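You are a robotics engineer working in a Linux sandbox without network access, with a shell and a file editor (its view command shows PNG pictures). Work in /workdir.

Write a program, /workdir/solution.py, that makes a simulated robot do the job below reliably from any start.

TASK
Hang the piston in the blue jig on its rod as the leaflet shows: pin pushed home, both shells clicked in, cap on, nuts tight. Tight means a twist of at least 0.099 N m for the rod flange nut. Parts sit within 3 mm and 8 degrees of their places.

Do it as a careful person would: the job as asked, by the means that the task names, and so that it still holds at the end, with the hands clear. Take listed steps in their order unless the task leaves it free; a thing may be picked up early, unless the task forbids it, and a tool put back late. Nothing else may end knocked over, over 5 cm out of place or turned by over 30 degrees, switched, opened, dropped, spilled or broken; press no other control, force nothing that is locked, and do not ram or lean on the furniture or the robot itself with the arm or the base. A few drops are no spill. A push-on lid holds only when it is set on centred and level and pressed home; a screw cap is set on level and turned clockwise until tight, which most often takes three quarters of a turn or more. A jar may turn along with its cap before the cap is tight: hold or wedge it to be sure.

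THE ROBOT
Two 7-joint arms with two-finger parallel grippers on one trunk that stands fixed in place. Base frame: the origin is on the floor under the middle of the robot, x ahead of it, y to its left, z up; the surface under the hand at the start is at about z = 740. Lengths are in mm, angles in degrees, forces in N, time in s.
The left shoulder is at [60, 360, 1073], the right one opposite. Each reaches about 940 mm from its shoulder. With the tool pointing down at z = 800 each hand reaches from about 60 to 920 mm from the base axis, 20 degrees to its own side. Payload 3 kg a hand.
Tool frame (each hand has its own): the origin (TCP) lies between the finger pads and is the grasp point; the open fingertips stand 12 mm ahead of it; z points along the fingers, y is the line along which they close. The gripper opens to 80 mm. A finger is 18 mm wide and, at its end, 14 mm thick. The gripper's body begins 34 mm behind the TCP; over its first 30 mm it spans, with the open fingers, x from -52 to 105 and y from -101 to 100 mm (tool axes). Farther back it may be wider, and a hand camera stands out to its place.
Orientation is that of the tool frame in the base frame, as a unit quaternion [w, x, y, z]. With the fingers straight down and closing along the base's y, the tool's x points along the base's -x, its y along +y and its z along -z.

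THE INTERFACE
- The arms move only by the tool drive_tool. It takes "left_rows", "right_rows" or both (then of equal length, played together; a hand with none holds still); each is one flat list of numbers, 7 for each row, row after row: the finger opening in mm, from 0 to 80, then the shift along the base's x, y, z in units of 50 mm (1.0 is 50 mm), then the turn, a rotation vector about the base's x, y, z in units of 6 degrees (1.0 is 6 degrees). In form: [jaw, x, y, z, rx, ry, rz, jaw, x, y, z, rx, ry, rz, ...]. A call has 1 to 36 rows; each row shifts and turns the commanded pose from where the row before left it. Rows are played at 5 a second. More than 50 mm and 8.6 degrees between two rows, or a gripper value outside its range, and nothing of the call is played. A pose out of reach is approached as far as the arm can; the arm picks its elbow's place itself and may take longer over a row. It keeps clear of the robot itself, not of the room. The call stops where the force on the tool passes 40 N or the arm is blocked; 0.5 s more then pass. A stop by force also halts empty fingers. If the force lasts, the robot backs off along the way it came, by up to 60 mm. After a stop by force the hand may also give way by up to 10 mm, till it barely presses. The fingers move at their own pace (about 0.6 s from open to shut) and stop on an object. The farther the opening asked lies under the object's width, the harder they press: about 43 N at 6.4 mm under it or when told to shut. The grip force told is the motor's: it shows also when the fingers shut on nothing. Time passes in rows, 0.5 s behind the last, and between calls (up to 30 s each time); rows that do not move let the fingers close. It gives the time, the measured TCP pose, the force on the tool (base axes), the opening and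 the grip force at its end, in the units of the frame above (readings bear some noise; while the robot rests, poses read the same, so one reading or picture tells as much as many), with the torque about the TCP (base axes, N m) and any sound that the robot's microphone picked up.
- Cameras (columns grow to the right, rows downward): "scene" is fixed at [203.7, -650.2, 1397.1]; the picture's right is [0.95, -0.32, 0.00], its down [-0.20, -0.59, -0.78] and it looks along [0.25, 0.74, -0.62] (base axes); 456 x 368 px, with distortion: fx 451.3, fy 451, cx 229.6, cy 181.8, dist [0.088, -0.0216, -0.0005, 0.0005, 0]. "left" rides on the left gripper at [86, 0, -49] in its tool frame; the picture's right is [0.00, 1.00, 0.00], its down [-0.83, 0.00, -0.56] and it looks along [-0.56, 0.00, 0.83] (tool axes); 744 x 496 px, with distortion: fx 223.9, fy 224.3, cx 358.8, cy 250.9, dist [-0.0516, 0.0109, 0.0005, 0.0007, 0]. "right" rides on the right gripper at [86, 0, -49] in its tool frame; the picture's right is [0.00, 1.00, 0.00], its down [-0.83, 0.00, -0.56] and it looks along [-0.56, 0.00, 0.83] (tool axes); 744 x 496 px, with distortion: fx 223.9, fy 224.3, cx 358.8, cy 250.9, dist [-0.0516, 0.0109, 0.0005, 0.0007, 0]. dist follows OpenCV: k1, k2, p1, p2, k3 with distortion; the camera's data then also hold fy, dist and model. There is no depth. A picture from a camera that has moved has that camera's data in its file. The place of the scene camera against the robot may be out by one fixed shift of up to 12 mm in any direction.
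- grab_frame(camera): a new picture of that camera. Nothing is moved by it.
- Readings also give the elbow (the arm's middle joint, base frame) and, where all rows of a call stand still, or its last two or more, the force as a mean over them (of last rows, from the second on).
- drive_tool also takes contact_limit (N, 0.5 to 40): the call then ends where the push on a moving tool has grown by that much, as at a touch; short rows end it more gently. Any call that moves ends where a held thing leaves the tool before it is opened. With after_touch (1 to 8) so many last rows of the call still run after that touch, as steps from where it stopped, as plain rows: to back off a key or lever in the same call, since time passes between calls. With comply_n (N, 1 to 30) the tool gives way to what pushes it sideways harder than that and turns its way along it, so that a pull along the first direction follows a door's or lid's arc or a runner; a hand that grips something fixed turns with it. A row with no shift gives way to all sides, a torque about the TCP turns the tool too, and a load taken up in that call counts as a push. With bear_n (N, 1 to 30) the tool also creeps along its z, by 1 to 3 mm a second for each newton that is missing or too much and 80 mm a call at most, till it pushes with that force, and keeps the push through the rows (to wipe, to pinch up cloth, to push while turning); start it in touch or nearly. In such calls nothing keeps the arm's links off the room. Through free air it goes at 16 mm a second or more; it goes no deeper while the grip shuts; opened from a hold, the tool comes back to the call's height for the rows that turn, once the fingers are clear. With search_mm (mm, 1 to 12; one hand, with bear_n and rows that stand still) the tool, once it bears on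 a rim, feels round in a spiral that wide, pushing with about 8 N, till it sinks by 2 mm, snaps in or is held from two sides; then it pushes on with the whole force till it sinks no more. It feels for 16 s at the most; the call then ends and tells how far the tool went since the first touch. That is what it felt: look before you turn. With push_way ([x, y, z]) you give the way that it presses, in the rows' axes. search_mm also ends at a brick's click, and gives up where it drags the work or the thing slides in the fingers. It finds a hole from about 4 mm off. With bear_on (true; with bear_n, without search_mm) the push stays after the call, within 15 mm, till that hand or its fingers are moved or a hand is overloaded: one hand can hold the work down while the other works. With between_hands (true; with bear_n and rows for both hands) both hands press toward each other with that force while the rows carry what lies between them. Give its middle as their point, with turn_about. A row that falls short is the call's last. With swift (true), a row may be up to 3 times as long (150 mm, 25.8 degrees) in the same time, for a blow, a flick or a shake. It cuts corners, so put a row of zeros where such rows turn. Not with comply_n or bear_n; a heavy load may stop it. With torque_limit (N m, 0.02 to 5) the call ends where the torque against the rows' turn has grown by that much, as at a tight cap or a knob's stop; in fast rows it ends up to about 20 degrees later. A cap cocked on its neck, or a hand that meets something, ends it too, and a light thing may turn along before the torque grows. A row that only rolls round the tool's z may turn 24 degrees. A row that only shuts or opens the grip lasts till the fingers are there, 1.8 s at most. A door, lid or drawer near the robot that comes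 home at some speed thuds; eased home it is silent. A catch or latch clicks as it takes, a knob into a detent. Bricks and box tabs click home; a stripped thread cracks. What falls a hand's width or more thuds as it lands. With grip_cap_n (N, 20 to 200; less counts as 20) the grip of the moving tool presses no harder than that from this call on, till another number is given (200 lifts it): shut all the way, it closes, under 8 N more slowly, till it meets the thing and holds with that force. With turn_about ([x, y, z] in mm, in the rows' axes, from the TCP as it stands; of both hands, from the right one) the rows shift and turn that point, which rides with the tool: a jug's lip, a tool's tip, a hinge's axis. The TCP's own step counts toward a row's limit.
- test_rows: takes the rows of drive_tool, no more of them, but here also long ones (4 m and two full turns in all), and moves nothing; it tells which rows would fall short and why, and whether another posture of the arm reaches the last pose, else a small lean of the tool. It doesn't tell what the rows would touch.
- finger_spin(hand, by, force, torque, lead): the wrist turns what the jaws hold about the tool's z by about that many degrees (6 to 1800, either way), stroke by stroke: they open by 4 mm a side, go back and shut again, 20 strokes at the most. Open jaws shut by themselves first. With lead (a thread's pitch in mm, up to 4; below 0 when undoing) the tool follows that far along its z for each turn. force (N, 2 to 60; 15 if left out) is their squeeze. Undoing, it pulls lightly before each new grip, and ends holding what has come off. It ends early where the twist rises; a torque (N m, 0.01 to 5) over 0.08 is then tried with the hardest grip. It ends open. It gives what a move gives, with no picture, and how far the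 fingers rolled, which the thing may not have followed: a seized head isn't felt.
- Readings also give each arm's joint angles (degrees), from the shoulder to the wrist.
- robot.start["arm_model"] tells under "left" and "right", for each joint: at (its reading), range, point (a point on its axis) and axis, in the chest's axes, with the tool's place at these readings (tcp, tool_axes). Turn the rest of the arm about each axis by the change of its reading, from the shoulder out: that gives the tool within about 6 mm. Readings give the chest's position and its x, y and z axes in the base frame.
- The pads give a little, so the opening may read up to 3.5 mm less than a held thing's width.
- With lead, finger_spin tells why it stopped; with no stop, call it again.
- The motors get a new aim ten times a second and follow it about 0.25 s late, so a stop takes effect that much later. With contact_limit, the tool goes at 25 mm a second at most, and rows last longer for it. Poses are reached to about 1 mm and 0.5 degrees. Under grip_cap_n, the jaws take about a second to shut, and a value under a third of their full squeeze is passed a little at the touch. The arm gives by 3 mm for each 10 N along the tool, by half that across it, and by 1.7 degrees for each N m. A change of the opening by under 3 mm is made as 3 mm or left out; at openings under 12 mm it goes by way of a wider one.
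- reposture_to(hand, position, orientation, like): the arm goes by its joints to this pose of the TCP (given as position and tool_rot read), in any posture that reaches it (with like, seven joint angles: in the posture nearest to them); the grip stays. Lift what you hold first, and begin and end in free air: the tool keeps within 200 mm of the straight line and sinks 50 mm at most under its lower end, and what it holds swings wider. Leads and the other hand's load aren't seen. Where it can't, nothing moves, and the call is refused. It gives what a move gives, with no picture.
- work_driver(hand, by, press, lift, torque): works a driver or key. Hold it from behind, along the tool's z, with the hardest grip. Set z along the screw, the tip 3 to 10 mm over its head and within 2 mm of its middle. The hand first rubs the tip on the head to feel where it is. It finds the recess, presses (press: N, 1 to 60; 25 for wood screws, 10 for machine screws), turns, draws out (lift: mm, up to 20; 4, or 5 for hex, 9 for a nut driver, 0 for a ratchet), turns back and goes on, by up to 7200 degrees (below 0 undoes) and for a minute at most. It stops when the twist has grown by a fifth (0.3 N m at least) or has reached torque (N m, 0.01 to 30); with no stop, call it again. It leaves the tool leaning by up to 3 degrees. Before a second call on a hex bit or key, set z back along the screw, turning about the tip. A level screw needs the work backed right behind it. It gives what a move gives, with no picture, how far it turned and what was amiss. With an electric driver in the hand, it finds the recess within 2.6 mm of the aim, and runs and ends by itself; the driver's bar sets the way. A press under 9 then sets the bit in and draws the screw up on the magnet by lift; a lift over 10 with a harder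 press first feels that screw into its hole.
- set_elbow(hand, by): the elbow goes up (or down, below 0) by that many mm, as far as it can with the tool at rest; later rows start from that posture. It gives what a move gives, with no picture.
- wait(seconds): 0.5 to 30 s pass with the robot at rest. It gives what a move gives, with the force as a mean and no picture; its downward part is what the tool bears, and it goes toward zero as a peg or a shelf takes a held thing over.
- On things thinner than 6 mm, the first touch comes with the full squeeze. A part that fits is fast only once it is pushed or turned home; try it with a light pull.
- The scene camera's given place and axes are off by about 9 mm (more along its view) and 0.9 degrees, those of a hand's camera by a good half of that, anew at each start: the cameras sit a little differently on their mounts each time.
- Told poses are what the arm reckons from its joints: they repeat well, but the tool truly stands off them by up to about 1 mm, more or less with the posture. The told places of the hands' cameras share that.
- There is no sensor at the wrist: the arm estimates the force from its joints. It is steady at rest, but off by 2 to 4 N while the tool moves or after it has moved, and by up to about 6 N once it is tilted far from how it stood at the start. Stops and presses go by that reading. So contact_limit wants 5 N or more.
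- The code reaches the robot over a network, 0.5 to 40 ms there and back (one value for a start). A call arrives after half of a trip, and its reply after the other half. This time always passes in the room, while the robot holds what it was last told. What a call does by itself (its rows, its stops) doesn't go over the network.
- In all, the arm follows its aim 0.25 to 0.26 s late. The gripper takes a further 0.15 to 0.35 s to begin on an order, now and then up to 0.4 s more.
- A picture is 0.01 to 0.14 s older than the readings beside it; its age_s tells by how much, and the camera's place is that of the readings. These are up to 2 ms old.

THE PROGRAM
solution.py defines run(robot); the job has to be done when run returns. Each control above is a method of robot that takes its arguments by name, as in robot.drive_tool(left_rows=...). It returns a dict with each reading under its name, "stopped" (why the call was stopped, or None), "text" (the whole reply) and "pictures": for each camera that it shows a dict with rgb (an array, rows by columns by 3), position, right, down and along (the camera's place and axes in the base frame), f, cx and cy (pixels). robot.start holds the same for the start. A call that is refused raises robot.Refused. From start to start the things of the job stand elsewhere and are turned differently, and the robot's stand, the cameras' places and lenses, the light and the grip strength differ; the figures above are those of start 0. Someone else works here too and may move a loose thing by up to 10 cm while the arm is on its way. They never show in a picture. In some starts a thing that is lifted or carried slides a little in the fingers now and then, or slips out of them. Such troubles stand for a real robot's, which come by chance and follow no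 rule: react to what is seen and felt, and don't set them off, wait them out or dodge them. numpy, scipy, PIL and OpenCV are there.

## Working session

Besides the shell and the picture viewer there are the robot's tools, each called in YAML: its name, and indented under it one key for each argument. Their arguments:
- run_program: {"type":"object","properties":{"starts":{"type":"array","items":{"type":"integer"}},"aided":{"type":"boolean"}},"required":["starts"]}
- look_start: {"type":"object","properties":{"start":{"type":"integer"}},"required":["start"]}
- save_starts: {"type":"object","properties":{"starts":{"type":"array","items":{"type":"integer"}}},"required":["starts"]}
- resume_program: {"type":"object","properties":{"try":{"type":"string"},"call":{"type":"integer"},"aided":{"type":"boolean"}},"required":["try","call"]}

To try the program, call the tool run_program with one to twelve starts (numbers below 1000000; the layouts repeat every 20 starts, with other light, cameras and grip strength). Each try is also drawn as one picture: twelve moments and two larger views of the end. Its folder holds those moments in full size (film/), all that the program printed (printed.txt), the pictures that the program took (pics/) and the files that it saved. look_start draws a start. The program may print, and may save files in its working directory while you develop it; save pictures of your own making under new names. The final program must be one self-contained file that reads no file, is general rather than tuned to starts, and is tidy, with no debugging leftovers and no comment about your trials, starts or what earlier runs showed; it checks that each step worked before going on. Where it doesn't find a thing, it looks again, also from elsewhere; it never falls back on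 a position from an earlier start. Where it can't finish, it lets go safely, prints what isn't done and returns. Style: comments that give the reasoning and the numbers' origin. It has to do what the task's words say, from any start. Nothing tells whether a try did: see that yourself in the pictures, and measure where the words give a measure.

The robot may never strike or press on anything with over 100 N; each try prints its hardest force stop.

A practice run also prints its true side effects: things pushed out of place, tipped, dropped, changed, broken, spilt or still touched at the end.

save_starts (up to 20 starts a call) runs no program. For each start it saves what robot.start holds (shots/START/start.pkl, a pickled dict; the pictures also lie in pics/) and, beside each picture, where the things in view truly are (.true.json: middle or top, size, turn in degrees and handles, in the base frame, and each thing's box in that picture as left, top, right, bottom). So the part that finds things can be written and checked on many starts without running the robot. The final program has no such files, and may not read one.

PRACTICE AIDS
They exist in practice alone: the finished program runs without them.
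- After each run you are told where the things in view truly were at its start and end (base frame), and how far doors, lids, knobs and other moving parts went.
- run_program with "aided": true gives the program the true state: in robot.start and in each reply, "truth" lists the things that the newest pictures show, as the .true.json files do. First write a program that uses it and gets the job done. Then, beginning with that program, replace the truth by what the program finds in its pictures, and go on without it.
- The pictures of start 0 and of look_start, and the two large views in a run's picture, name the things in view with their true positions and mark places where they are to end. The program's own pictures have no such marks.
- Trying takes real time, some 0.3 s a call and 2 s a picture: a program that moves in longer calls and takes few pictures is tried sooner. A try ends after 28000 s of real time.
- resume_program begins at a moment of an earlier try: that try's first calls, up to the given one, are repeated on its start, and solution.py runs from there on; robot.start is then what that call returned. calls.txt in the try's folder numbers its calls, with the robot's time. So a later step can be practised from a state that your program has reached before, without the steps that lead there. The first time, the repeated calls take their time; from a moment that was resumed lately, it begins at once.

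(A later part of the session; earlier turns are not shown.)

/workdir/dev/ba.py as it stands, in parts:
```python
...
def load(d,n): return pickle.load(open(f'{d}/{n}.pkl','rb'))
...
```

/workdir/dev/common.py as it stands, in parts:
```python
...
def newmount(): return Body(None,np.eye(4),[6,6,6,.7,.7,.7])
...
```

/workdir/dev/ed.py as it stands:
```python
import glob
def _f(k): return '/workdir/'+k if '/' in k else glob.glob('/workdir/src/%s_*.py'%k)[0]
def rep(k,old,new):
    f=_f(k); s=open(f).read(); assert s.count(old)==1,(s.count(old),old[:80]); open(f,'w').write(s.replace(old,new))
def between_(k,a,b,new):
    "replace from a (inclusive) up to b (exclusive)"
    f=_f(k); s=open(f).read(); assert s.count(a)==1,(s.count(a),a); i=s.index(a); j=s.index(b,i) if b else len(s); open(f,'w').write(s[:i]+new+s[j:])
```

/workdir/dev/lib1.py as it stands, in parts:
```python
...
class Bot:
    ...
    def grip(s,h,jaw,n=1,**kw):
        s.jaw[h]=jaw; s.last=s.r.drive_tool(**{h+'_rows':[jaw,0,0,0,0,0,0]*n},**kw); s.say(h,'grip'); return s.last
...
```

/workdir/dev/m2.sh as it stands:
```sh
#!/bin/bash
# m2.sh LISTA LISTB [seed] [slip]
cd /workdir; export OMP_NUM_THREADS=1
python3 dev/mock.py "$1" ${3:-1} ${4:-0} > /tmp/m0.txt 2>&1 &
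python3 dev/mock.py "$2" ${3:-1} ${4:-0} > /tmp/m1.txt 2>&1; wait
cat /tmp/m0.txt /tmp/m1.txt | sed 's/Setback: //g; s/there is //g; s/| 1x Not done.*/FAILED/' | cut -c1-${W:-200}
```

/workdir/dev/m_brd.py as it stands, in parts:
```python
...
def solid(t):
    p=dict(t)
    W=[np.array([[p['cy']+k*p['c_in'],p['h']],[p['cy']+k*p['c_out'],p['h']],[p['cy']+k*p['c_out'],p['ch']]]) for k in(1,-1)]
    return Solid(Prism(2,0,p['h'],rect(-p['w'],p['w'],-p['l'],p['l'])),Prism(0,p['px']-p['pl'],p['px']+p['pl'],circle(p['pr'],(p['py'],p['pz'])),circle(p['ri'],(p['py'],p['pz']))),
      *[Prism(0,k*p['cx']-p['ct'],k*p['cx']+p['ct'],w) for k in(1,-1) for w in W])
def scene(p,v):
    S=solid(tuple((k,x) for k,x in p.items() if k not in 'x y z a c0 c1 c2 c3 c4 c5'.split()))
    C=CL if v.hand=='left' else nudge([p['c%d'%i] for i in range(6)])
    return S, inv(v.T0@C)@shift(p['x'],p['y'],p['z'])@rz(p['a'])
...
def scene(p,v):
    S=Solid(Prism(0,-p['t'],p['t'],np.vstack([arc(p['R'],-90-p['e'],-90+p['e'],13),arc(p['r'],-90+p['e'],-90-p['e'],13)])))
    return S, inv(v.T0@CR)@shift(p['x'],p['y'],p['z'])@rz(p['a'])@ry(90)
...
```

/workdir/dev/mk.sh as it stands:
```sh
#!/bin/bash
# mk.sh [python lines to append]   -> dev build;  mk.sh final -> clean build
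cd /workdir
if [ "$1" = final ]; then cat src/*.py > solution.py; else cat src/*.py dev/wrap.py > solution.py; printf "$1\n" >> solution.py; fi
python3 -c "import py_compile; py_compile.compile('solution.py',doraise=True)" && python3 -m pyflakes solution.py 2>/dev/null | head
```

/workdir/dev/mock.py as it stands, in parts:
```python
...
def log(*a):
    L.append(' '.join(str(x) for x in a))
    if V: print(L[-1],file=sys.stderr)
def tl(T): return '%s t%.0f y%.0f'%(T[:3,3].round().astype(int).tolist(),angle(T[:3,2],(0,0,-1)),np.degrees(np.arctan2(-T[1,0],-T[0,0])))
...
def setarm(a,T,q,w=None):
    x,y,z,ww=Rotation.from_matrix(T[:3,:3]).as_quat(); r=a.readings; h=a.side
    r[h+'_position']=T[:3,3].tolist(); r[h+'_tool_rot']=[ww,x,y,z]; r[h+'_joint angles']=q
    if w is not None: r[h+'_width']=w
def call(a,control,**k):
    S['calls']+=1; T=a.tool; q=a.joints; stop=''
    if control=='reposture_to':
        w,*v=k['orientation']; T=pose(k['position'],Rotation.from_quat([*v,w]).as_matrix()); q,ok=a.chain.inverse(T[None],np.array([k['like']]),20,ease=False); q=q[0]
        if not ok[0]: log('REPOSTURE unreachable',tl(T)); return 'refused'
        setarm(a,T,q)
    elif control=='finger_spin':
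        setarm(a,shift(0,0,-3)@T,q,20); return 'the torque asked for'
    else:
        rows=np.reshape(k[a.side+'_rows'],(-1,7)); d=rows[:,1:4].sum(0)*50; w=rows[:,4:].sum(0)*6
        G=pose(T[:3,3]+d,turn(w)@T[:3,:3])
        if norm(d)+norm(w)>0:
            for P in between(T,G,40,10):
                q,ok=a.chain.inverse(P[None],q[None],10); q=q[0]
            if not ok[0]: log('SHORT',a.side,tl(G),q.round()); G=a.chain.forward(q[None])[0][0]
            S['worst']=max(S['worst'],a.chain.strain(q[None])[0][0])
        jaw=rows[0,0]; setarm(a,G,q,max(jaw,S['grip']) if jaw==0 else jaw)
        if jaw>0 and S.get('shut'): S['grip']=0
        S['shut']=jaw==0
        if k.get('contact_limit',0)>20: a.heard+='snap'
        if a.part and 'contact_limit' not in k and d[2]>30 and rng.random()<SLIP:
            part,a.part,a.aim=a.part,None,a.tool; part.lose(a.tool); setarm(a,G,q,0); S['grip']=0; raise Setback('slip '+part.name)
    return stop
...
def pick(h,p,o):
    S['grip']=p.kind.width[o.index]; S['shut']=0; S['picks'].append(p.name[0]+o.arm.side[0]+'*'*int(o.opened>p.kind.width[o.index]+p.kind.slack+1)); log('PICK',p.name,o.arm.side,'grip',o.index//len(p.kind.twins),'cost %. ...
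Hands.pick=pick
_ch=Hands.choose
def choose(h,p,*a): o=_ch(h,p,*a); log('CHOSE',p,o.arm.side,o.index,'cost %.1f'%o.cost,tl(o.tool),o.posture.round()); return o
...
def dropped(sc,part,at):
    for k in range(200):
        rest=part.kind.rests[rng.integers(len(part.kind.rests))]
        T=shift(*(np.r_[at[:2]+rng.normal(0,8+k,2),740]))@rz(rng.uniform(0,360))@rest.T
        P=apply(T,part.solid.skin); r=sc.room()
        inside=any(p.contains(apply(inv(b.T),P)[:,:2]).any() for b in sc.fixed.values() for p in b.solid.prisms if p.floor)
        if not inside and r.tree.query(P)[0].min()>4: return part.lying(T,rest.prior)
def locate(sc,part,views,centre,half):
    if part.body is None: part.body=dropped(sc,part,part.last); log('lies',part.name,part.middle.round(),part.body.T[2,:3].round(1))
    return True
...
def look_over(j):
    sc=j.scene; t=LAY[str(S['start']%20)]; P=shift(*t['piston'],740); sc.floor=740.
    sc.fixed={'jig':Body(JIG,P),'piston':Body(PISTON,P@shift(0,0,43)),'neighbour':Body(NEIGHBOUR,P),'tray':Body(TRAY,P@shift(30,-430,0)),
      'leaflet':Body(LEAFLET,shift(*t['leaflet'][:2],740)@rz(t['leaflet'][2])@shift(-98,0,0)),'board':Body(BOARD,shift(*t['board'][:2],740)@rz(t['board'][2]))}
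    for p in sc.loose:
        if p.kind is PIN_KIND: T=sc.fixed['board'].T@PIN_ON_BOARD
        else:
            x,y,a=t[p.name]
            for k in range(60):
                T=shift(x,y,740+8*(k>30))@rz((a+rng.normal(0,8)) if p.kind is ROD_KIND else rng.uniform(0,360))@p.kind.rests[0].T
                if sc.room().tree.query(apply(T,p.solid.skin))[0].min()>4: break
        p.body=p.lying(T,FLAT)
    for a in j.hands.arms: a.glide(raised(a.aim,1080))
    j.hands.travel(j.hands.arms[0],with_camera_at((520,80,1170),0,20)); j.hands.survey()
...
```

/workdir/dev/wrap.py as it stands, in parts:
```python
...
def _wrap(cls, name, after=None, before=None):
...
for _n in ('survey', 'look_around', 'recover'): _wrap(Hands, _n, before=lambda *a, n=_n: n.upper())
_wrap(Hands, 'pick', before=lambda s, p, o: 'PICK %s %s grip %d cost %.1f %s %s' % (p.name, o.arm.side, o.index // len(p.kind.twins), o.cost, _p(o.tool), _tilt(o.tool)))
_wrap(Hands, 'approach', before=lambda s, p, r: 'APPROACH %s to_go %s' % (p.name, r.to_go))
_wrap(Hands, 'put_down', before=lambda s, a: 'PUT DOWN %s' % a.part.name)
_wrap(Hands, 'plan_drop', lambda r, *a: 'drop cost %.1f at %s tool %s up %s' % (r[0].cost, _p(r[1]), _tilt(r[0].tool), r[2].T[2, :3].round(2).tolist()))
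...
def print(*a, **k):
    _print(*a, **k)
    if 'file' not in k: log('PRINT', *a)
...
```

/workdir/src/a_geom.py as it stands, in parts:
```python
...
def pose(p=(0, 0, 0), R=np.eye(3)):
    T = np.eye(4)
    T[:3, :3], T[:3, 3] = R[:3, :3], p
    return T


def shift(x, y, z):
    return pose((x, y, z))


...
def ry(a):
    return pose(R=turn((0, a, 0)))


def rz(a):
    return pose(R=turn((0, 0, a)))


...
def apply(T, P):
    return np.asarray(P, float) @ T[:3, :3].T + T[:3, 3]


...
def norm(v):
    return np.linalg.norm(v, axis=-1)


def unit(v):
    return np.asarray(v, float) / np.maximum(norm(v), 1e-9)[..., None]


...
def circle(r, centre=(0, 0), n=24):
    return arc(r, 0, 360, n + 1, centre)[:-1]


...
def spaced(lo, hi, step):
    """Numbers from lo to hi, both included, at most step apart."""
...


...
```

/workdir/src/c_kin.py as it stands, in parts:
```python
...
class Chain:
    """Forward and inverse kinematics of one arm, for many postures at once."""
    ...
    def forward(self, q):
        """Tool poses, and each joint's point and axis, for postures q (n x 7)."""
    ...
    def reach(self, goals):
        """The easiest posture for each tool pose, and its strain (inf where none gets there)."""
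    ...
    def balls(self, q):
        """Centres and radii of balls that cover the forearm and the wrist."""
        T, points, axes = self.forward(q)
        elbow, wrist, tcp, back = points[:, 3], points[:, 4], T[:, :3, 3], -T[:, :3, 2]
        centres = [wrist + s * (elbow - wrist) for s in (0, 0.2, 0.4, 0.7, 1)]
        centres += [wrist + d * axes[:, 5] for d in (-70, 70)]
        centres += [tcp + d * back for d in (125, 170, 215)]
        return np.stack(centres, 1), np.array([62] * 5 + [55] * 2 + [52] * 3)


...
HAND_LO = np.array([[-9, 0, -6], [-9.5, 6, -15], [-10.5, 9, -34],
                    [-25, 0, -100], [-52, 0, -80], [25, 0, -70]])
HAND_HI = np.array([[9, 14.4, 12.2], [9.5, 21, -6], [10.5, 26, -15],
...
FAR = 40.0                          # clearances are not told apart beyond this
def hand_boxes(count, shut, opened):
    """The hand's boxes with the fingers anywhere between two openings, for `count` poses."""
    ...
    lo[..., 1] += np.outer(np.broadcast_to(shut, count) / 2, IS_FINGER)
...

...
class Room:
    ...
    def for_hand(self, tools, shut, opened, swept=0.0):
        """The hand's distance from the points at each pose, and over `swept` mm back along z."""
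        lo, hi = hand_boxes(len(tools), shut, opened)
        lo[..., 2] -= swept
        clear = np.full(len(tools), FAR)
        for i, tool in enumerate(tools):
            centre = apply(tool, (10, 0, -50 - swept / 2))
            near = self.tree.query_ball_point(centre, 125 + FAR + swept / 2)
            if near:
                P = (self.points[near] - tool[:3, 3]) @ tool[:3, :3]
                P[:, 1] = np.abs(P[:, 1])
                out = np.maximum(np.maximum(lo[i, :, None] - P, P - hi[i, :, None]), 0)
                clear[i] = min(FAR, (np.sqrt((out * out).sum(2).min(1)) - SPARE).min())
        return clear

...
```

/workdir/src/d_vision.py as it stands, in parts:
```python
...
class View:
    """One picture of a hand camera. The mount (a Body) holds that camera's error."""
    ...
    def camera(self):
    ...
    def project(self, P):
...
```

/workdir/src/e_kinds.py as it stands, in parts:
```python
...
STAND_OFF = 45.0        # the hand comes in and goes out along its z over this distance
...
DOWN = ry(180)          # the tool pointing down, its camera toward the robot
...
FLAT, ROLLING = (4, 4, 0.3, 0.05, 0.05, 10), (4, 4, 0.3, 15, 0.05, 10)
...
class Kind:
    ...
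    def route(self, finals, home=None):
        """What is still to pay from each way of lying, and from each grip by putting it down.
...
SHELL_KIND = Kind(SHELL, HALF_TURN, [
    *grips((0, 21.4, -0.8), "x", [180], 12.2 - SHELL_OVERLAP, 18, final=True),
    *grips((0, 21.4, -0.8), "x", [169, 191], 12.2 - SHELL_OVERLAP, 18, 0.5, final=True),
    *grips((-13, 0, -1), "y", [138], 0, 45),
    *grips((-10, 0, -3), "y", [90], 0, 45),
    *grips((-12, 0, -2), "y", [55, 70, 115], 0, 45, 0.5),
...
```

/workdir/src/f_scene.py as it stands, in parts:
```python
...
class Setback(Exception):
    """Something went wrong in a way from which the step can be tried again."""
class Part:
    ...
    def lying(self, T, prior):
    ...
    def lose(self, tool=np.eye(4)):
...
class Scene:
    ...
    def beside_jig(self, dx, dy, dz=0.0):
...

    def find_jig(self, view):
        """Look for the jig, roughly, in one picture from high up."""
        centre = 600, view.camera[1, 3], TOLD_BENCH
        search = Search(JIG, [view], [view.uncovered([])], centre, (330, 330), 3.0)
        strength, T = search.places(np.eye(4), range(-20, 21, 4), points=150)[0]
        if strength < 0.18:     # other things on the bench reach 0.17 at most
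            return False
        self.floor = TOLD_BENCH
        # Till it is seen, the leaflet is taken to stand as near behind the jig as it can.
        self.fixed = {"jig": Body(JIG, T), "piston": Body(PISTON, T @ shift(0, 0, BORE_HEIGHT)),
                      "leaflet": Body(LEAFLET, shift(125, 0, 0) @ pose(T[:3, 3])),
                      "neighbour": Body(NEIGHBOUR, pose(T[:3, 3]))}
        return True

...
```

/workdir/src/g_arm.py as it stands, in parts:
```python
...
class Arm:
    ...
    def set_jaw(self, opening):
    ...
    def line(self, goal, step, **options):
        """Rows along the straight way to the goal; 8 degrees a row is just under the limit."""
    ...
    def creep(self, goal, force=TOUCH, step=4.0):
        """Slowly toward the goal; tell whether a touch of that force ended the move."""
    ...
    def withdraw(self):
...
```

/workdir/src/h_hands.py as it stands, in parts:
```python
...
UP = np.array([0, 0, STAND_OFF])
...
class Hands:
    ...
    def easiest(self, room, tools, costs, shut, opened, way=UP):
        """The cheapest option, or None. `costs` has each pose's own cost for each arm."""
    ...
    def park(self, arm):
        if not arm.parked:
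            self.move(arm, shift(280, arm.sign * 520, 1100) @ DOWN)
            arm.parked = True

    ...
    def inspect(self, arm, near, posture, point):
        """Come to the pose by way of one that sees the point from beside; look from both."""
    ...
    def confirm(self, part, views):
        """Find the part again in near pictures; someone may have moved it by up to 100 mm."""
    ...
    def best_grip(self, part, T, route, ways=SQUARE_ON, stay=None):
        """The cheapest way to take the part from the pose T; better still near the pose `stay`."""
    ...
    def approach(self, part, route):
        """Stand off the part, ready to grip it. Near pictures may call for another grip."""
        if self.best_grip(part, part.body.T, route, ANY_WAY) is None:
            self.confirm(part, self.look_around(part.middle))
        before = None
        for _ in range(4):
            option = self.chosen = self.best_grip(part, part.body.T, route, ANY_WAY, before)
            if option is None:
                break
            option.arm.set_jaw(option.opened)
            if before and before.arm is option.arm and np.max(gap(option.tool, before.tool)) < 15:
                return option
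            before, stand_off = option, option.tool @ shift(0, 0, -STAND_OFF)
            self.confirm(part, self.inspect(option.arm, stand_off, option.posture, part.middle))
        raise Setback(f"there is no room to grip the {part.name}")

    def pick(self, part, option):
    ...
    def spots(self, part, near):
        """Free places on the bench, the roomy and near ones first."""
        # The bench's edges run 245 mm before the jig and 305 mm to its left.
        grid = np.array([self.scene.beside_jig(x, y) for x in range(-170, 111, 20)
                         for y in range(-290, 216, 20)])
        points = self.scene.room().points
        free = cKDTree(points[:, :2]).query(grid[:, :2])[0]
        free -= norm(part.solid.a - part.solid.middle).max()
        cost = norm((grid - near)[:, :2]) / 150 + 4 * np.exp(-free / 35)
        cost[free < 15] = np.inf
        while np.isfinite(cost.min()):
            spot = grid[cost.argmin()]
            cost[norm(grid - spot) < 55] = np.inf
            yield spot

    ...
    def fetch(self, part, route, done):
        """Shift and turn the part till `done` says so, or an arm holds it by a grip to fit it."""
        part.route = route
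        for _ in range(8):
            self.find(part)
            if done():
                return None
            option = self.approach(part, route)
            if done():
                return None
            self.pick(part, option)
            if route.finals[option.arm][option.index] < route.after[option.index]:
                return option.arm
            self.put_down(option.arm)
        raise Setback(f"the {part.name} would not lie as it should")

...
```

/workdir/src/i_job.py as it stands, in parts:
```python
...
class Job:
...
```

```bash
cd /workdir && cat > dev/wr.py <<'E'
exec(open('/workdir/dev/common.py').read())
ims=[]
for n in range(5):
    d=pickle.load(open('runs/024_start4/w%d_right.pkl'%n,'rb')); ch=Chain.__new__(Chain); ch.__dict__.update(d['chain'])
    v=View(d['pic'],np.eye(4),80,newmount()); C,r=ch.balls(d['q'][None]); s=2.2; x0,y0=215,0
    im=cv2.resize(np.clip(v.rgb[y0:y0+250,x0:x0+290,::-1]*1.2,0,255).astype(np.uint8),None,fx=s,fy=s,interpolation=cv2.INTER_CUBIC)
    eye=v.camera[:3,3]
    for c,rr in zip(C[0],r):
        u=unit(c-eye); a=unit(np.cross(u,(0,0,1))); b=np.cross(u,a); P=c+circle(rr,n=60)@np.array([a,b])
        for q in (v.project(P)-(x0,y0))*s: cv2.circle(im,tuple(q.astype(int)),1,(0,255,0),-1)
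    lo,hi=hand_boxes(1,80,80)
    for l,h in zip(lo[0,3:],hi[0,3:]):
        l=l.copy(); l[1]=-h[1]; cs=np.array(list(product(*zip(l,h))))
        for i,j in product(range(8),repeat=2):
            if i<j and bin(i^j).count('1')==1:
                for q in (v.project(apply(d['tool'],spaced(cs[i],cs[j],5)))-(x0,y0))*s: cv2.circle(im,tuple(q.astype(int)),1,(0,0,255),-1)
    T,P,A=ch.forward(d['q'][None]); q=(v.project(np.array([P[0,4],P[0,4]+60*A[0,5]]))-(x0,y0))*s
    cv2.arrowedLine(im,tuple(q[0].astype(int)),tuple(q[1].astype(int)),(255,0,0),2); print(P[0,3:].round(),A[0,5].round(2),eye.round())
    ims.append(im)
ims.append(ims[0]*0)
cv2.imwrite('dev/v.png',np.vstack([np.hstack(ims[:3]),np.hstack(ims[3:])]))
E
python3 dev/wr.py
```

```text
[[  58.  348. 1399.]
 [ 398.  203. 1267.]
 [ 398.  203. 1267.]
 [ 480.  170. 1160.]] [0.38 0.92 0.  ] [ 430. -190. 1240.]
[[  42.  308. 1395.]
 [ 395.  193. 1268.]
 [ 395.  193. 1268.]
 [ 480.  170. 1161.]] [0.27 0.96 0.  ] [ 430. -190. 1240.]
[[  57.  343. 1399.]
 [ 399.  202. 1267.]
 [ 399.  202. 1267.]
 [ 481.  170. 1160.]] [ 0.37  0.93 -0.  ] [ 430. -190. 1240.]
[[-170.  248. 1275.]
 [ 185.  174. 1126.]
 [ 185.  174. 1126.]
 [ 324.  171. 1124.]] [0.02 1.   0.03] [ 430. -190. 1240.]
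[[ -18.  340. 1389.]
 [ 309.  140. 1305.]
 [ 309.  140. 1305.]
 [ 380.  149. 1186.]] [0.59 0.7  0.41] [ 430. -190. 1240.]
```

View /workdir/dev/v.png

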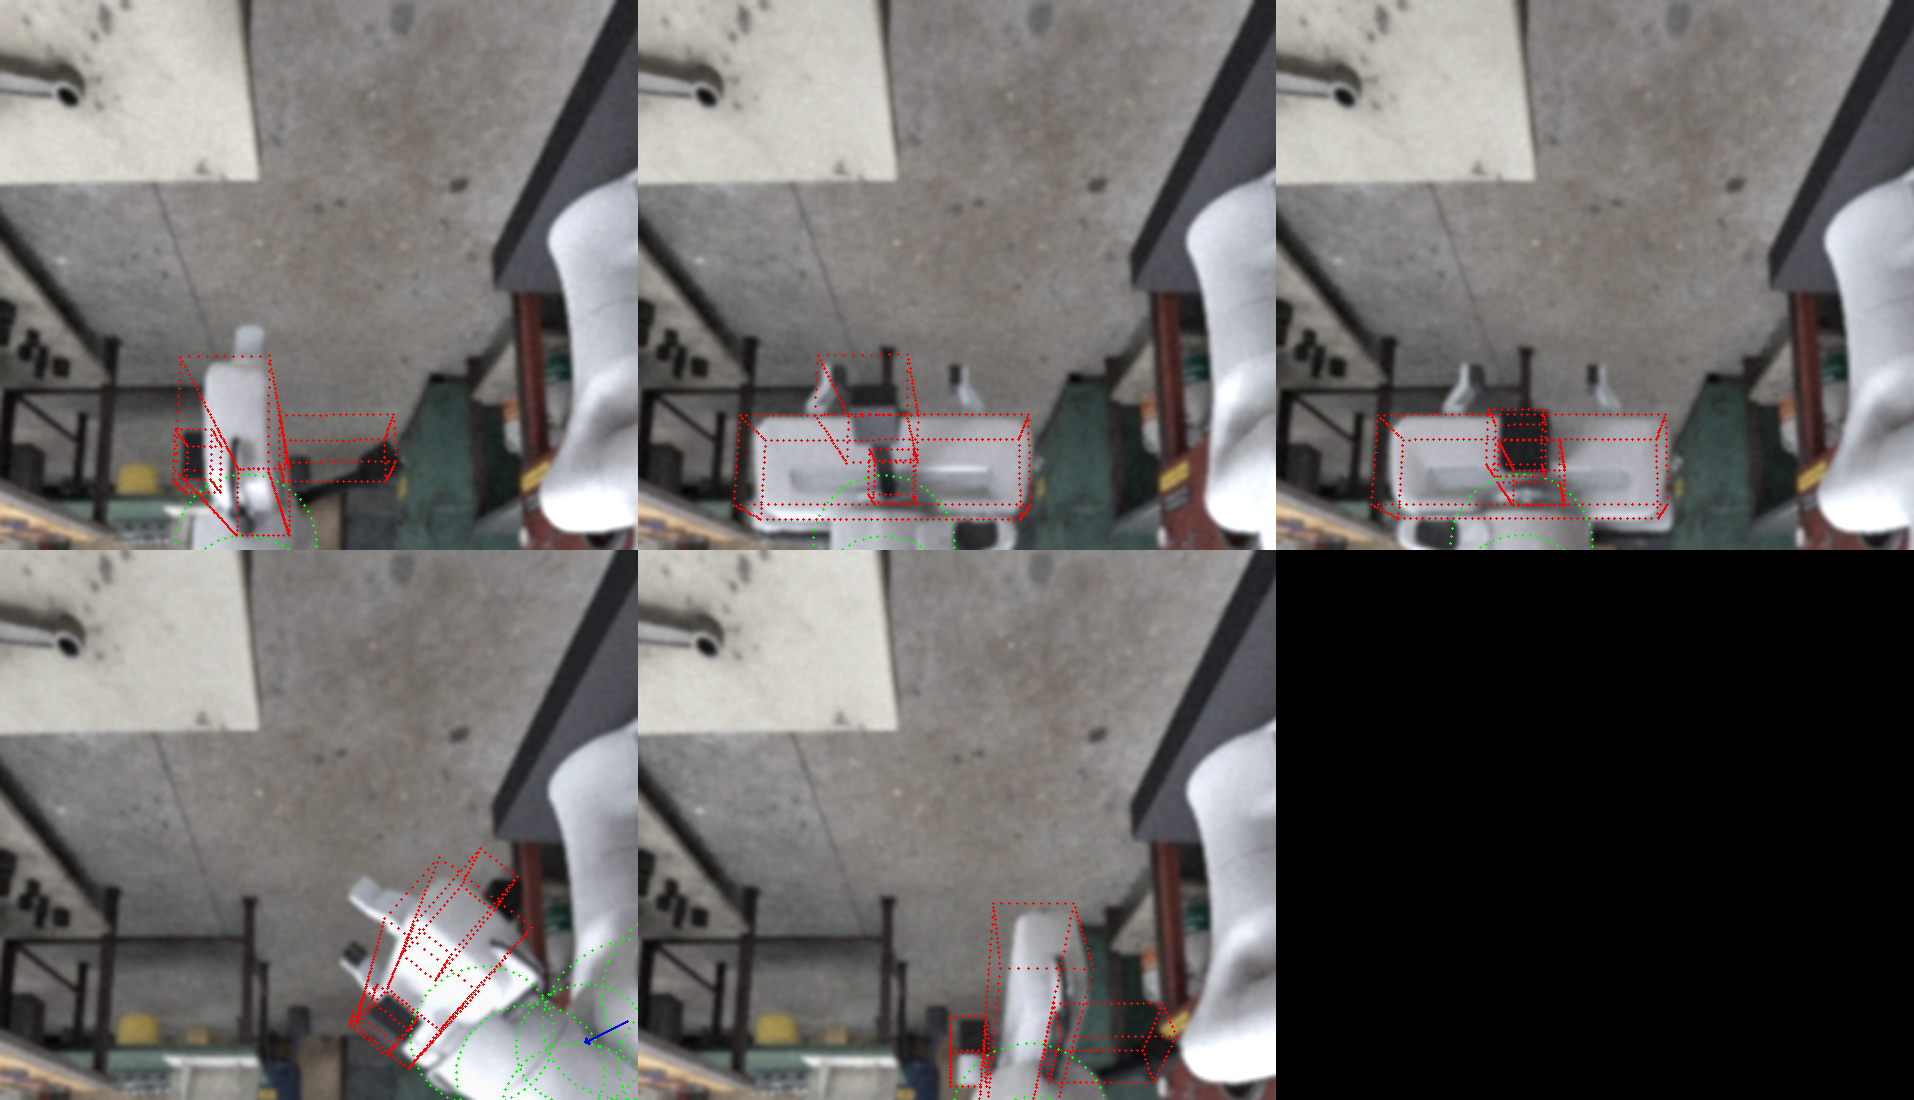

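```bash
cd /workdir && sed -i 's/x0,y0=215,0/x0,y0=260,140/; s/y0+250,x0:x0+290/y0+230,x0:x0+290/; s/ims.append(im)$/ims.append(im[::-1,::-1])/' dev/wr.py && python3 dev/wr.py >/dev/null
```

```text
(no output)
```

View /workdir/dev/v.png

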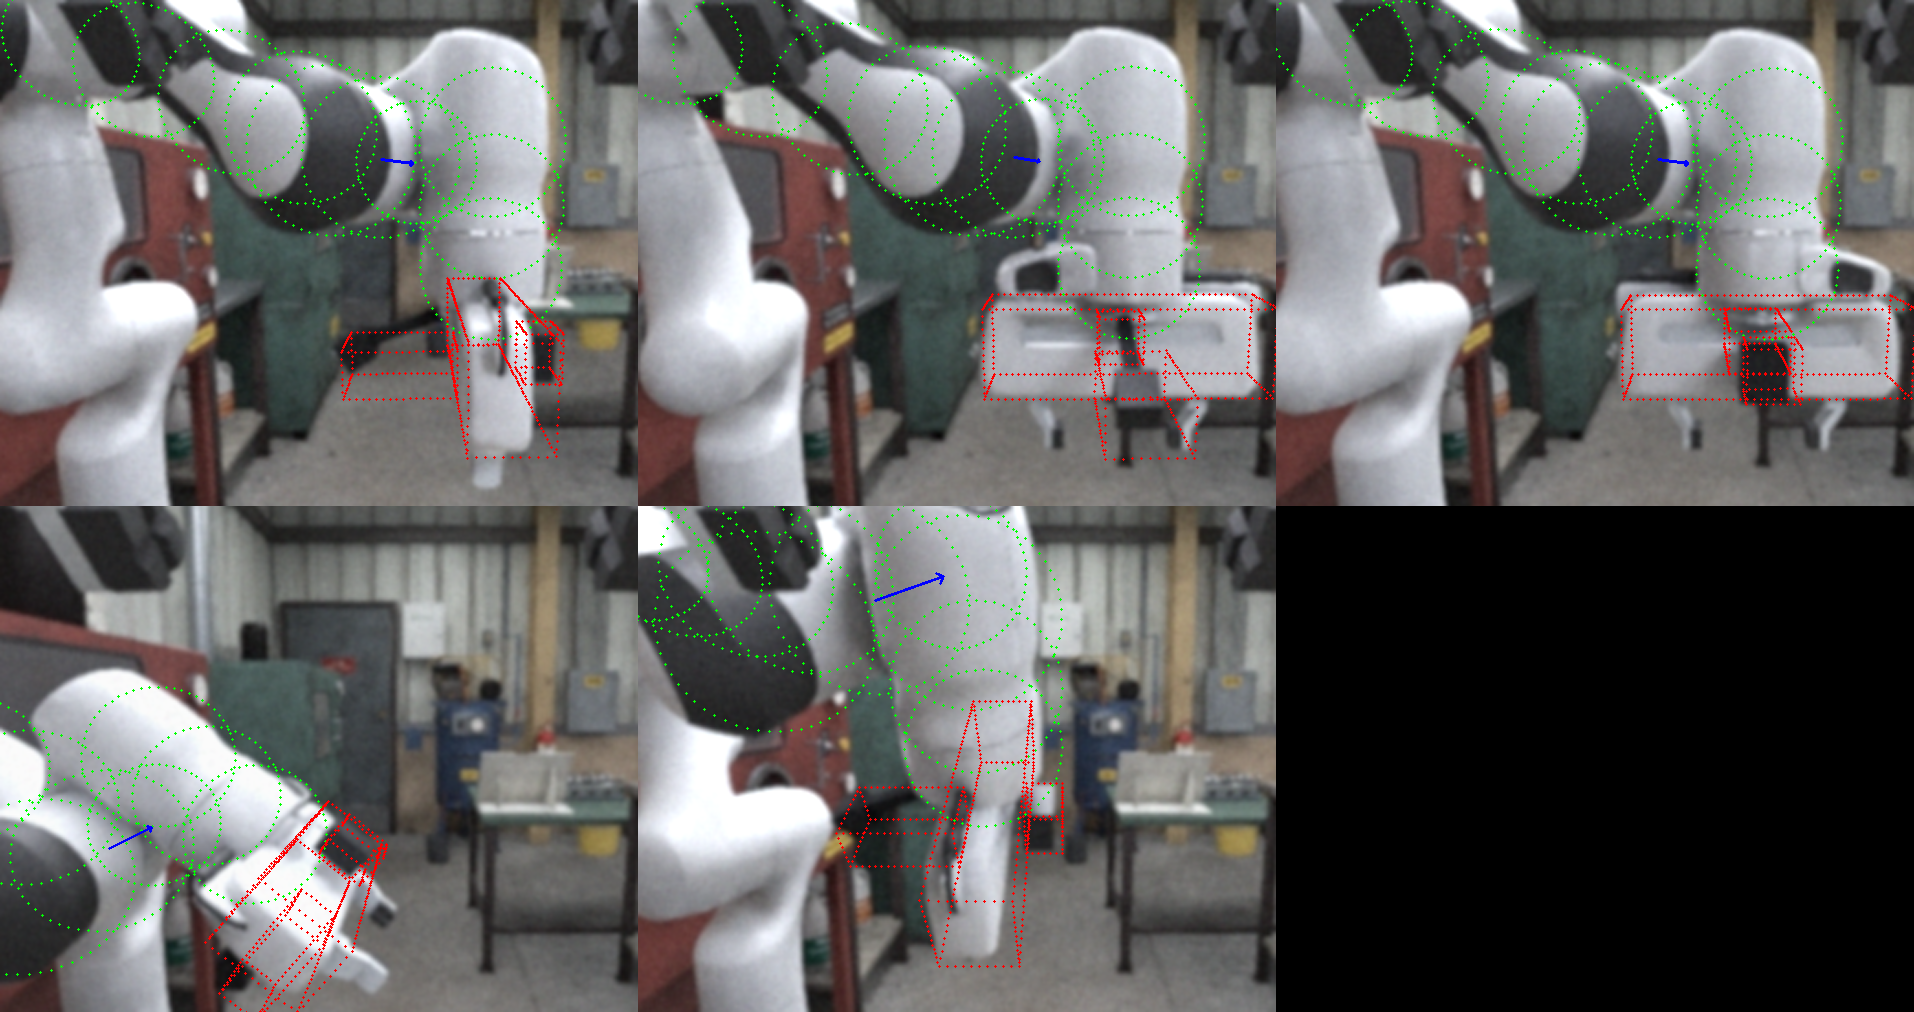

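```bash
cd /workdir && python3 - <<'E'
exec(open('/workdir/dev/ed.py').read())
between_('c',"        centres = [wrist + s * (elbow - wrist)","\n\n\n# ----","""        centres = [wrist + s * (elbow - wrist) for s in (0, 0.2, 0.4, 0.7, 1)]
        # The forearm holds the wrist from one side, by a plate.
        centres += [centre - 72 * axes[:, 5] for centre in centres[:2]]
        centres += [tcp + d * back for d in (130, 170, 210, 250)]
        return np.stack(centres, 1), np.array([55, 55, 60, 65, 75, 56, 50] + [50] * 4)""")
rep('c',"[-25, 0, -100], [-52, 0, -80], [25, 0, -70]])","[-25, 0, -135], [-52, 0, -95], [25, 0, -90]])")
rep('c',"""apply(tool, (10, 0, -50 - swept / 2))
            near = self.tree.query_ball_point(centre, 125 + FAR + swept / 2)""","""apply(tool, (0, 0, -70 - swept / 2))
            near = self.tree.query_ball_point(centre, 125 + FAR + swept / 2)""")
E
python3 - <<'E'
exec(open('/workdir/dev/common.py').read())
st=pickle.load(open('/workdir/shots/0/start.pkl','rb'))
for s in ('left','right'): print(np.round(st['arm_model'][s]['axis'],2).tolist())
E
dev/m2.sh "[8,11,2]" "[14,17,19]"
```

```text
[[0.0, 0.0, -1.0], [0.12, 0.99, 0.0], [0.25, -0.03, -0.97], [0.26, 0.96, 0.04], [-0.8, 0.2, 0.56], [0.24, 0.97, 0.0], [-0.0, 0.0, 1.0]]
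[[0.0, 0.0, 1.0], [-0.24, 0.97, 0.0], [0.2, 0.05, 0.98], [-0.31, 0.95, 0.02], [0.79, 0.26, -0.55], [-0.32, 0.95, 0.0], [0.0, 0.0, -1.0]]
8 calls 270 36s rr pr cr cr cl sl sl sl cl cl worst 1.3 | 3x no room to grip the first nut FAILED
      WHY first nut [89. 40.  6.] yaw [  0.   0. 156.] 48
      WHY  g7 [742, 39, 757] t35 y-24 | at 1.3 leaflet | swept -1.3 leaflet | up 6.5 rod | backup -1.3 leaflet | strain [inf, inf] balls [7, 21]
      WHY  g1 [739, 40, 755] t0 y-144 | at 0.7 leaflet | swept 0.7 leaflet | up 9.9 leaflet | backup 20.2 leaflet | strain [0.1, 0.6] balls [-19, -18]
      WHY  g0 [739, 40, 755] t0 y-144 | at 0.7 leaflet | swept 0.7 leaflet | up 9.9 leaflet | backup 20.2 leaflet | strain [0.1, 0.6] balls [-19, -18]
11 calls 316 26s rr pr cr cl cl sr sr sr cr cr fr sr worst 1.2 | 
      HOPFAIL right [650, -40, 956] t12 y90 [ 13.  26.  15. 102.   6.  47. -67.] -> [470, -279, 810] t0 y-104 [ -69.   44.   69.  146.  -72.   43. -196.]
2 calls 317 26s rr rr pl cl cl cl sl sl cl cl fl sl worst 2.3 | 1x the left arm fell short
      HOPFAIL left [369, 70, 790] t27 y-0 [ 74.  28.  -8. 149.  71. -22.  -4.] -> [273, 35, 802] t48 y-131 [ 46.  24.  25. 137. -56.  67. -14.]
      SHORT left [369, 70, 890] t27 y-0 [ 56.  14.   9. 139. 116. -28. -58.]
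      SHORT left [369, 70, 890] t27 y-0 [ 52.  14.  12. 139. 115. -28. -57.]
14 calls 339 42s rr pl pr cr cr cr cr sr* sr sr cr cr fr worst 1.6 | 1x the left arm fell short | 3x no room to grip the second nut FAILED
      SHORT left [400, 2, 791] t31 y8 [ 53.  31.   6. 146.  38. -28.  22.]
      SHORT left [400, 2, 791] t31 y8 [ 53.  31.   5. 146.  37. -28.  23.]
      HOPFAIL right [502, 0, 944] t45 y-0 [19. 37. 16. 86. 15. 96. 31.] -> [587, 145, 812] t24 y87 [ 48.  69.   0.  44. -15.  86. -36.]
      WHY second nut [  0. -73.  14.] yaw [ -0.  -0. -95.] 54
      WHY  g0 [500, -73, 763] t0 y-95 | at -4.5 jig | swept -4.5 jig | up -4.5 jig | backup -4.5 jig | strain [0.1, 0.6] balls [-26, -26]
      WHY  g0 [500, -73, 763] t0 y-35 | at -4.5 jig | swept -4.5 jig | up -4.5 jig | backup -4.5 jig | strain [0.1, 0.3] balls [-26, -26]
      WHY  g0 [500, -73, 763] t0 y25 | at -4.5 jig | swept -4.5 jig | up -4.5 jig | backup -4.5 jig | strain [0.2, 0.3] balls [-26, -26]
17 calls 330 28s rr pr pr cr cl cl sr sl cl cl fl sl sl worst 1.3 | 
19 calls 306 27s rr pr pr cr cr sr sl cl cl fl sl sl worst 1.6 | 
```

```bash
cd /workdir && python3 - <<'E'
exec(open('/workdir/dev/ed.py').read())
rep('h',"""            if option is None:
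                break
            option.arm.set_jaw(option.opened)""","""            if option is None:
                return None
            option.arm.set_jaw(option.opened)""")
rep('h','''        raise Setback(f"there is no room to grip the {part.name}")
''','''        raise Setback(f"the pictures of the {part.name} disagree")

    def drag(self, part, route):
        """Draw a part that cannot be gripped 60 mm along the bench, under one open fingertip."""
        T, room = part.body.T, self.scene.room(part.body)
        skin = apply(T, part.solid.skin)
        top, points = skin[skin[:, 2] > skin[:, 2].max() - 1], []
        while len(top):
            patch = norm(top - top[0]) < 16
            points.append(top[patch].mean(0))
            top = top[~patch]
        # A leaning finger bears with the lower edge of its tip, whose middle is 47 mm off the TCP.
        tools = np.array([pose(point) @ rz(yaw) @ ry(180 + lean)
                          @ shift(7 * np.sign(lean), side, -12.2 - 0.03 * abs(lean))
                          for point in points for yaw in range(0, 360, 20)
                          for lean in (0, -18, 18, 35) for side in (-47, 47)])
        costs = np.repeat(norm(np.array(points) - part.middle) / 20, len(tools) // len(points))
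        least = min(room.tree.query(skin)[0].min(), 3) - 0.5

        def hardship(way):
            then = self.best_grip(part, pose(way) @ T, route)
            return then.cost if then else 200 - room.tree.query(part.middle + way + UP)[0]

        ways = [way for way in np.c_[circle(60, n=16), np.zeros(16)]
                if self.scene.on_bench(part.middle + way)
                and room.tree.query(skin + spaced(0 * way, way, 6)[:, None])[0].min() > least]
        for way in sorted(ways, key=hardship):
            option = self.easiest(room, tools, dict.fromkeys(self.arms, costs), 80, 80, way)
            if option:
                break
        else:
            raise Setback(f"there is no room to take the {part.name}")
        self.chosen, arm, before = option, option.arm, part.middle
        arm.set_jaw(80)
        stand_off = option.tool @ shift(0, 0, -STAND_OFF)
        self.confirm(part, self.inspect(arm, stand_off, option.posture, before))
        if norm(part.middle - before) < 6:
            goal = pose(part.middle - before) @ option.tool
            arm.way_out = stand_off
            arm.creep(shift(0, 0, 3) @ goal)
            if arm.creep(shift(0, 0, -5) @ goal, step=1):
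                part.lose(pose(way))
                arm.way_out = pose(way + UP) @ goal
                arm.line(pose(way) @ arm.aim, 5)
            arm.withdraw()
''')
rep('h',"""            self.pick(part, option)
            if route.finals""","""            if option is None:
                self.drag(part, route)
                continue
            self.pick(part, option)
            if route.finals""")
rep('h','''"""Stand off the part, ready to grip it. Near pictures may call for another grip."""''','''"""Stand off the part, ready to grip it, if there is room; near pictures may change that."""''')
rep('h',"""        # The bench's edges run 245 mm before the jig and 305 mm to its left.
        grid = np.array([self.scene.beside_jig(x, y) for x in range(-170, 111, 20)
                         for y in range(-290, 216, 20)])
""","""        grid = np.array([self.scene.beside_jig(x, y) for x in range(-170, 111, 20)
                         for y in range(-290, 216, 20)])
""")
rep('f',"""    def find_jig(self, view):""",'''    def on_bench(self, point):
        """Well away from its edges, which run 245 mm before the jig and 305 mm to its left."""
        dx, dy, _ = point - self.beside_jig(0, 0)
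        return dx > -205 and dy < 260

    def find_jig(self, view):''')
rep('dev/mock.py',"if part.body is None: part.body=dropped(sc,part,part.last)","if part.body is None and S.get('drag') is not None: T=S.pop('drag'); part.body=part.lying(pose(part.last-apply(T,part.solid.middle))@T,FLAT)\n    if part.body is None: part.body=dropped(sc,part,part.last)")
rep('dev/mock.py',"_ch=Hands.choose","""_drag=Hands.drag
def drag(h,p,r):
    S['drag']=p.body.T; m=p.middle; S['picks'].append('DRAG'); S['touch']=1
    try: _drag(h,p,r)
    finally: S['touch']=0
    log('WHY dragged',p.name,(p.last-m).round(),h.chosen.arm.side,tl(h.chosen.tool),'%.1f'%h.chosen.cost)
Hands.drag=drag
_ch=Hands.choose""")
rep('dev/mock.py',"        if k.get('contact_limit',0)>20","        if S.get('touch') and 'contact_limit' in k and abs(d[2]+8)<.1: stop='as much as was asked'; setarm(a,shift(0,0,5)@G,q)\n        if k.get('contact_limit',0)>20")
rep('dev/mock.py',"T=shift(x,y,740+8*(k>30))","T=shift(x,y,740+8*(k>30 and p.kind is SHELL_KIND))")
rep('dev/mock.py',"[:3]]:\n            t=tools","[:0]]:\n            t=tools")
E
dev/m2.sh "[8]" "[14]"
```

```text
8 calls 325 40s rr pr cr cr cl sl sl sl cl cl DRAG fl* sl worst 1.3 | 
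      WHY first nut [89. 40.  6.] yaw [  0.   0. 156.] 48
      WHY dragged first nut [-23.  55.   0.] left [707, 75, 766] t18 y-140 1.0
14 calls 369 44s rr pl pr cr cr cr cr sr* sr sr cr cr fr DRAG sr worst 1.6 | 1x the left arm fell short
      SHORT left [400, 2, 791] t31 y8 [ 53.  31.   6. 146.  38. -28.  22.]
      SHORT left [400, 2, 791] t31 y8 [ 53.  31.   5. 146.  37. -28.  23.]
      HOPFAIL right [502, 0, 944] t45 y-0 [19. 37. 16. 86. 15. 96. 31.] -> [587, 145, 812] t24 y87 [ 48.  69.   0.  44. -15.  86. -36.]
      WHY second nut [  0. -73.   6.] yaw [ -0.  -0. -95.] 48
      WHY dragged second nut [ 23. -55.   0.] right [546, -83, 767] t35 y-100 1.9
```

```bash
cd /workdir && python3 - <<'E'
exec(open('/workdir/dev/ed.py').read())
rep('h',"shift(280, arm.sign * 520, 1100) @ DOWN","shift(200, arm.sign * 560, 960) @ DOWN")
exec(open('/workdir/dev/common.py').read())
st=pickle.load(open('/workdir/shots/0/start.pkl','rb'))
class R: start=st
j=Job(R())
for a in j.hands.arms:
    q,c=a.chain.reach((shift(200,a.sign*560,960)@DOWN)[None]); print(q,c,a.chain.forward(q)[1][0,3:5])
rep('dev/wrap.py',"_wrap(Hands, 'put_down'","_wrap(Hands, 'drag', before=lambda s, p, r: 'DRAG %s' % p.name)\n_wrap(Hands, 'put_down'")
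rep('dev/wrap.py',"'PICK %s %s grip %d cost %.1f %s %s' % (p.name, o.arm.side, o.index // len(p.kind.twins), o.cost,","'PICK %s %s grip %d open %.0f cost %.1f %s %s' % (p.name, o.arm.side, o.index // len(p.kind.twins), o.opened, o.cost,")
E
cat dev/lg.sh; dev/mk.sh "TRIES=4"
```

```text
[[-41.02 -58.03 -20.17 169.   -20.07  58.55 -41.28]] [inf] [[-130.06  232.44 1306.09]
 [ 123.97  523.97 1237.59]]
[[-41.07 -58.06 -20.14 169.   -20.05  58.55 -41.31]] [inf] [[-130.04 -232.18 1305.92]
 [ 123.95 -523.91 1237.67]]
#!/bin/bash
# lg.sh RUN [from-pattern] : compact log (J=1 keeps joints)
f=$(ls -d runs/$1*/log.txt | head -1)
if [ -z "$J" ]; then E='s/ J \[[^]]*\]//;'; fi
sed -E "$E"' s/ +$//; s/, /,/g; s/ F \[[^]]*\]( J \[[^]]*\])?$/\1/' $f | grep -v '^ *view [0-9]*$' | awk -v p="$2" 'p==""||$0~p{s=1} s' | cut -c1-${W:-230}
```

run_program:
  starts: [4,14]
  aided: true

```text
start 4: the program ran to its end; ended at 44 s after 39 calls; force stops 0; side effects: none; picture: runs/025_start4/film.png
truly, at the start (base frame, mm): short connecting rod middle [735.0, 182.0, 751.0], turned 177.0 degrees; short wrist pin middle [797.0, -171.0, 757.0], turned -80.0 degrees; rod cap middle [599.0, 55.0, 754.0], turned 35.0 degrees; copper bearing shell middle [794.0, -93.0, 749.0], turned -74.0 degrees; silver bearing shell middle [613.0, -184.0, 749.0], turned 157.0 degrees; rod flange nut middle [719.0, -115.0, 746.0], turned -93.0 degrees; rod flange nut middle [606.0, -129.0, 746.0], turned 69.0 degrees; new piston middle [750.0, 0.0, 779.0], turned -180.0 degrees; shell board middle [804.0, -211.0, 751.0], turned -170.0 degrees; scrap tray middle [780.0, -430.0, 755.0], turned -90.0 degrees; wear plate middle [600.0, -545.0, 743.0], turned -90.0 degrees
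truly, at the end (base frame, mm): short connecting rod middle [735.0, 182.0, 751.0], turned 177.0 degrees; short wrist pin middle [797.0, -171.0, 757.0], turned -80.0 degrees; rod cap middle [599.0, 55.0, 754.0], turned 35.0 degrees; copper bearing shell middle [794.0, -93.0, 749.0], turned -74.0 degrees; silver bearing shell middle [613.0, -184.0, 749.0], turned 157.0 degrees; rod flange nut middle [719.0, -115.0, 746.0], turned -93.0 degrees; rod flange nut middle [606.0, -129.0, 746.0], turned 69.0 degrees
Setback: the left arm was stopped (stopped in row 3 (left hand): the arm was blocked; the commanded pose is now the)
Setback: the left arm was stopped (stopped in row 1 (left hand): the arm was blocked (forearm on something outside))
Setback: the left arm was stopped (stopped in row 2 (left hand): the arm was blocked (forearm on something outside))
Setback: there is no clear way for the left arm
Setback: the left arm was stopped (stopped in row 3 (left hand): the arm was blocked (forearm on something outside))
Setback: the left arm was stopped (stopped in row 1 (left hand): the arm was blocked; the commanded pose is now the)
Setback: the left arm was stopped (stopped in row 1 (left hand): the arm was blocked (forearm on something outside))
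Setback: the left arm was stopped (stopped in row 1 (left hand): the arm was blocked; the commanded pose is now the)
Not done: find the jig and the parts; stand the rod in the piston; push the pin home; click the copper shell into the rod; click the silver shell into the cap; put the cap on; tighten the first nut; turn the piston square again; tighten the second nut; turn the piston square again
calls 39 views 12 time 44 cpu 4

start 14: the program ran to its end; ended at 628 s after 356 calls; force stops 3, the hardest at 45 N; side effects: none; picture: runs/025_start14/film.png
truly, at the start (base frame, mm): short connecting rod middle [501.0, 200.0, 751.0], turned -154.0 degrees; short wrist pin middle [433.0, -150.0, 757.0], turned -81.0 degrees; rod cap middle [585.0, 95.0, 754.0], turned 100.0 degrees; copper bearing shell middle [352.0, -26.0, 749.0], turned 176.0 degrees; silver bearing shell middle [595.0, -18.0, 749.0], turned -6.0 degrees; rod flange nut middle [568.0, -124.0, 746.0], turned -69.0 degrees; rod flange nut middle [500.0, -73.0, 746.0], turned -171.0 degrees; shell board middle [440.0, -189.0, 751.0], turned -171.0 degrees; scrap tray middle [530.0, -430.0, 755.0], turned -90.0 degrees; leaflet middle [763.0, 74.0, 873.0], turned -92.0 degrees; new piston middle [500.0, 0.0, 779.0], turned -180.0 degrees
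truly, at the end (base frame, mm): short connecting rod middle [501.0, 1.0, 851.0], turned -1.0 degrees; short wrist pin middle [501.0, 0.0, 783.0], turned -91.0 degrees; rod cap middle [585.0, 95.0, 754.0], turned 101.0 degrees; copper bearing shell middle [501.0, 1.0, 884.0], turned -180.0 degrees; silver bearing shell middle [589.0, 94.0, 757.0], turned -79.0 degrees; rod flange nut middle [568.0, -124.0, 746.0], turned -69.0 degrees; rod flange nut middle [500.0, -73.0, 746.0], turned -171.0 degrees; wear plate middle [350.0, -545.0, 743.0], turned -90.0 degrees; pump cover middle [350.0, -695.0, 755.0], turned -90.0 degrees; hex key middle [350.0, -835.0, 788.0], turned -90.0 degrees; key block middle [350.0, -835.0, 760.0], turned -90.0 degrees; cover screw middle [462.0, -760.0, 766.0], turned -90.0 degrees; scrap tray middle [530.0, -430.0, 755.0], turned -90.0 degrees; new gear middle [515.0, -767.0, 783.0], turned -90.0 degrees; cover screw middle [462.0, -830.0, 766.0], turned -90.0 degrees; gear block middle [490.0, -795.0, 755.0], turned -90.0 degrees
Setback: the work is not as it was left
Setback: the left arm was stopped (stopped in row 2 (left hand): the force on the tool passed its limit at 40 N (th)
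Setback: the silver shell did not click
Setback: the silver shell was not found
Not done: click the silver shell into the cap; put the cap on; tighten the first nut; turn the piston square again; tighten the second nut; turn the piston square again
calls 356 views 71 time 628 cpu 236
```

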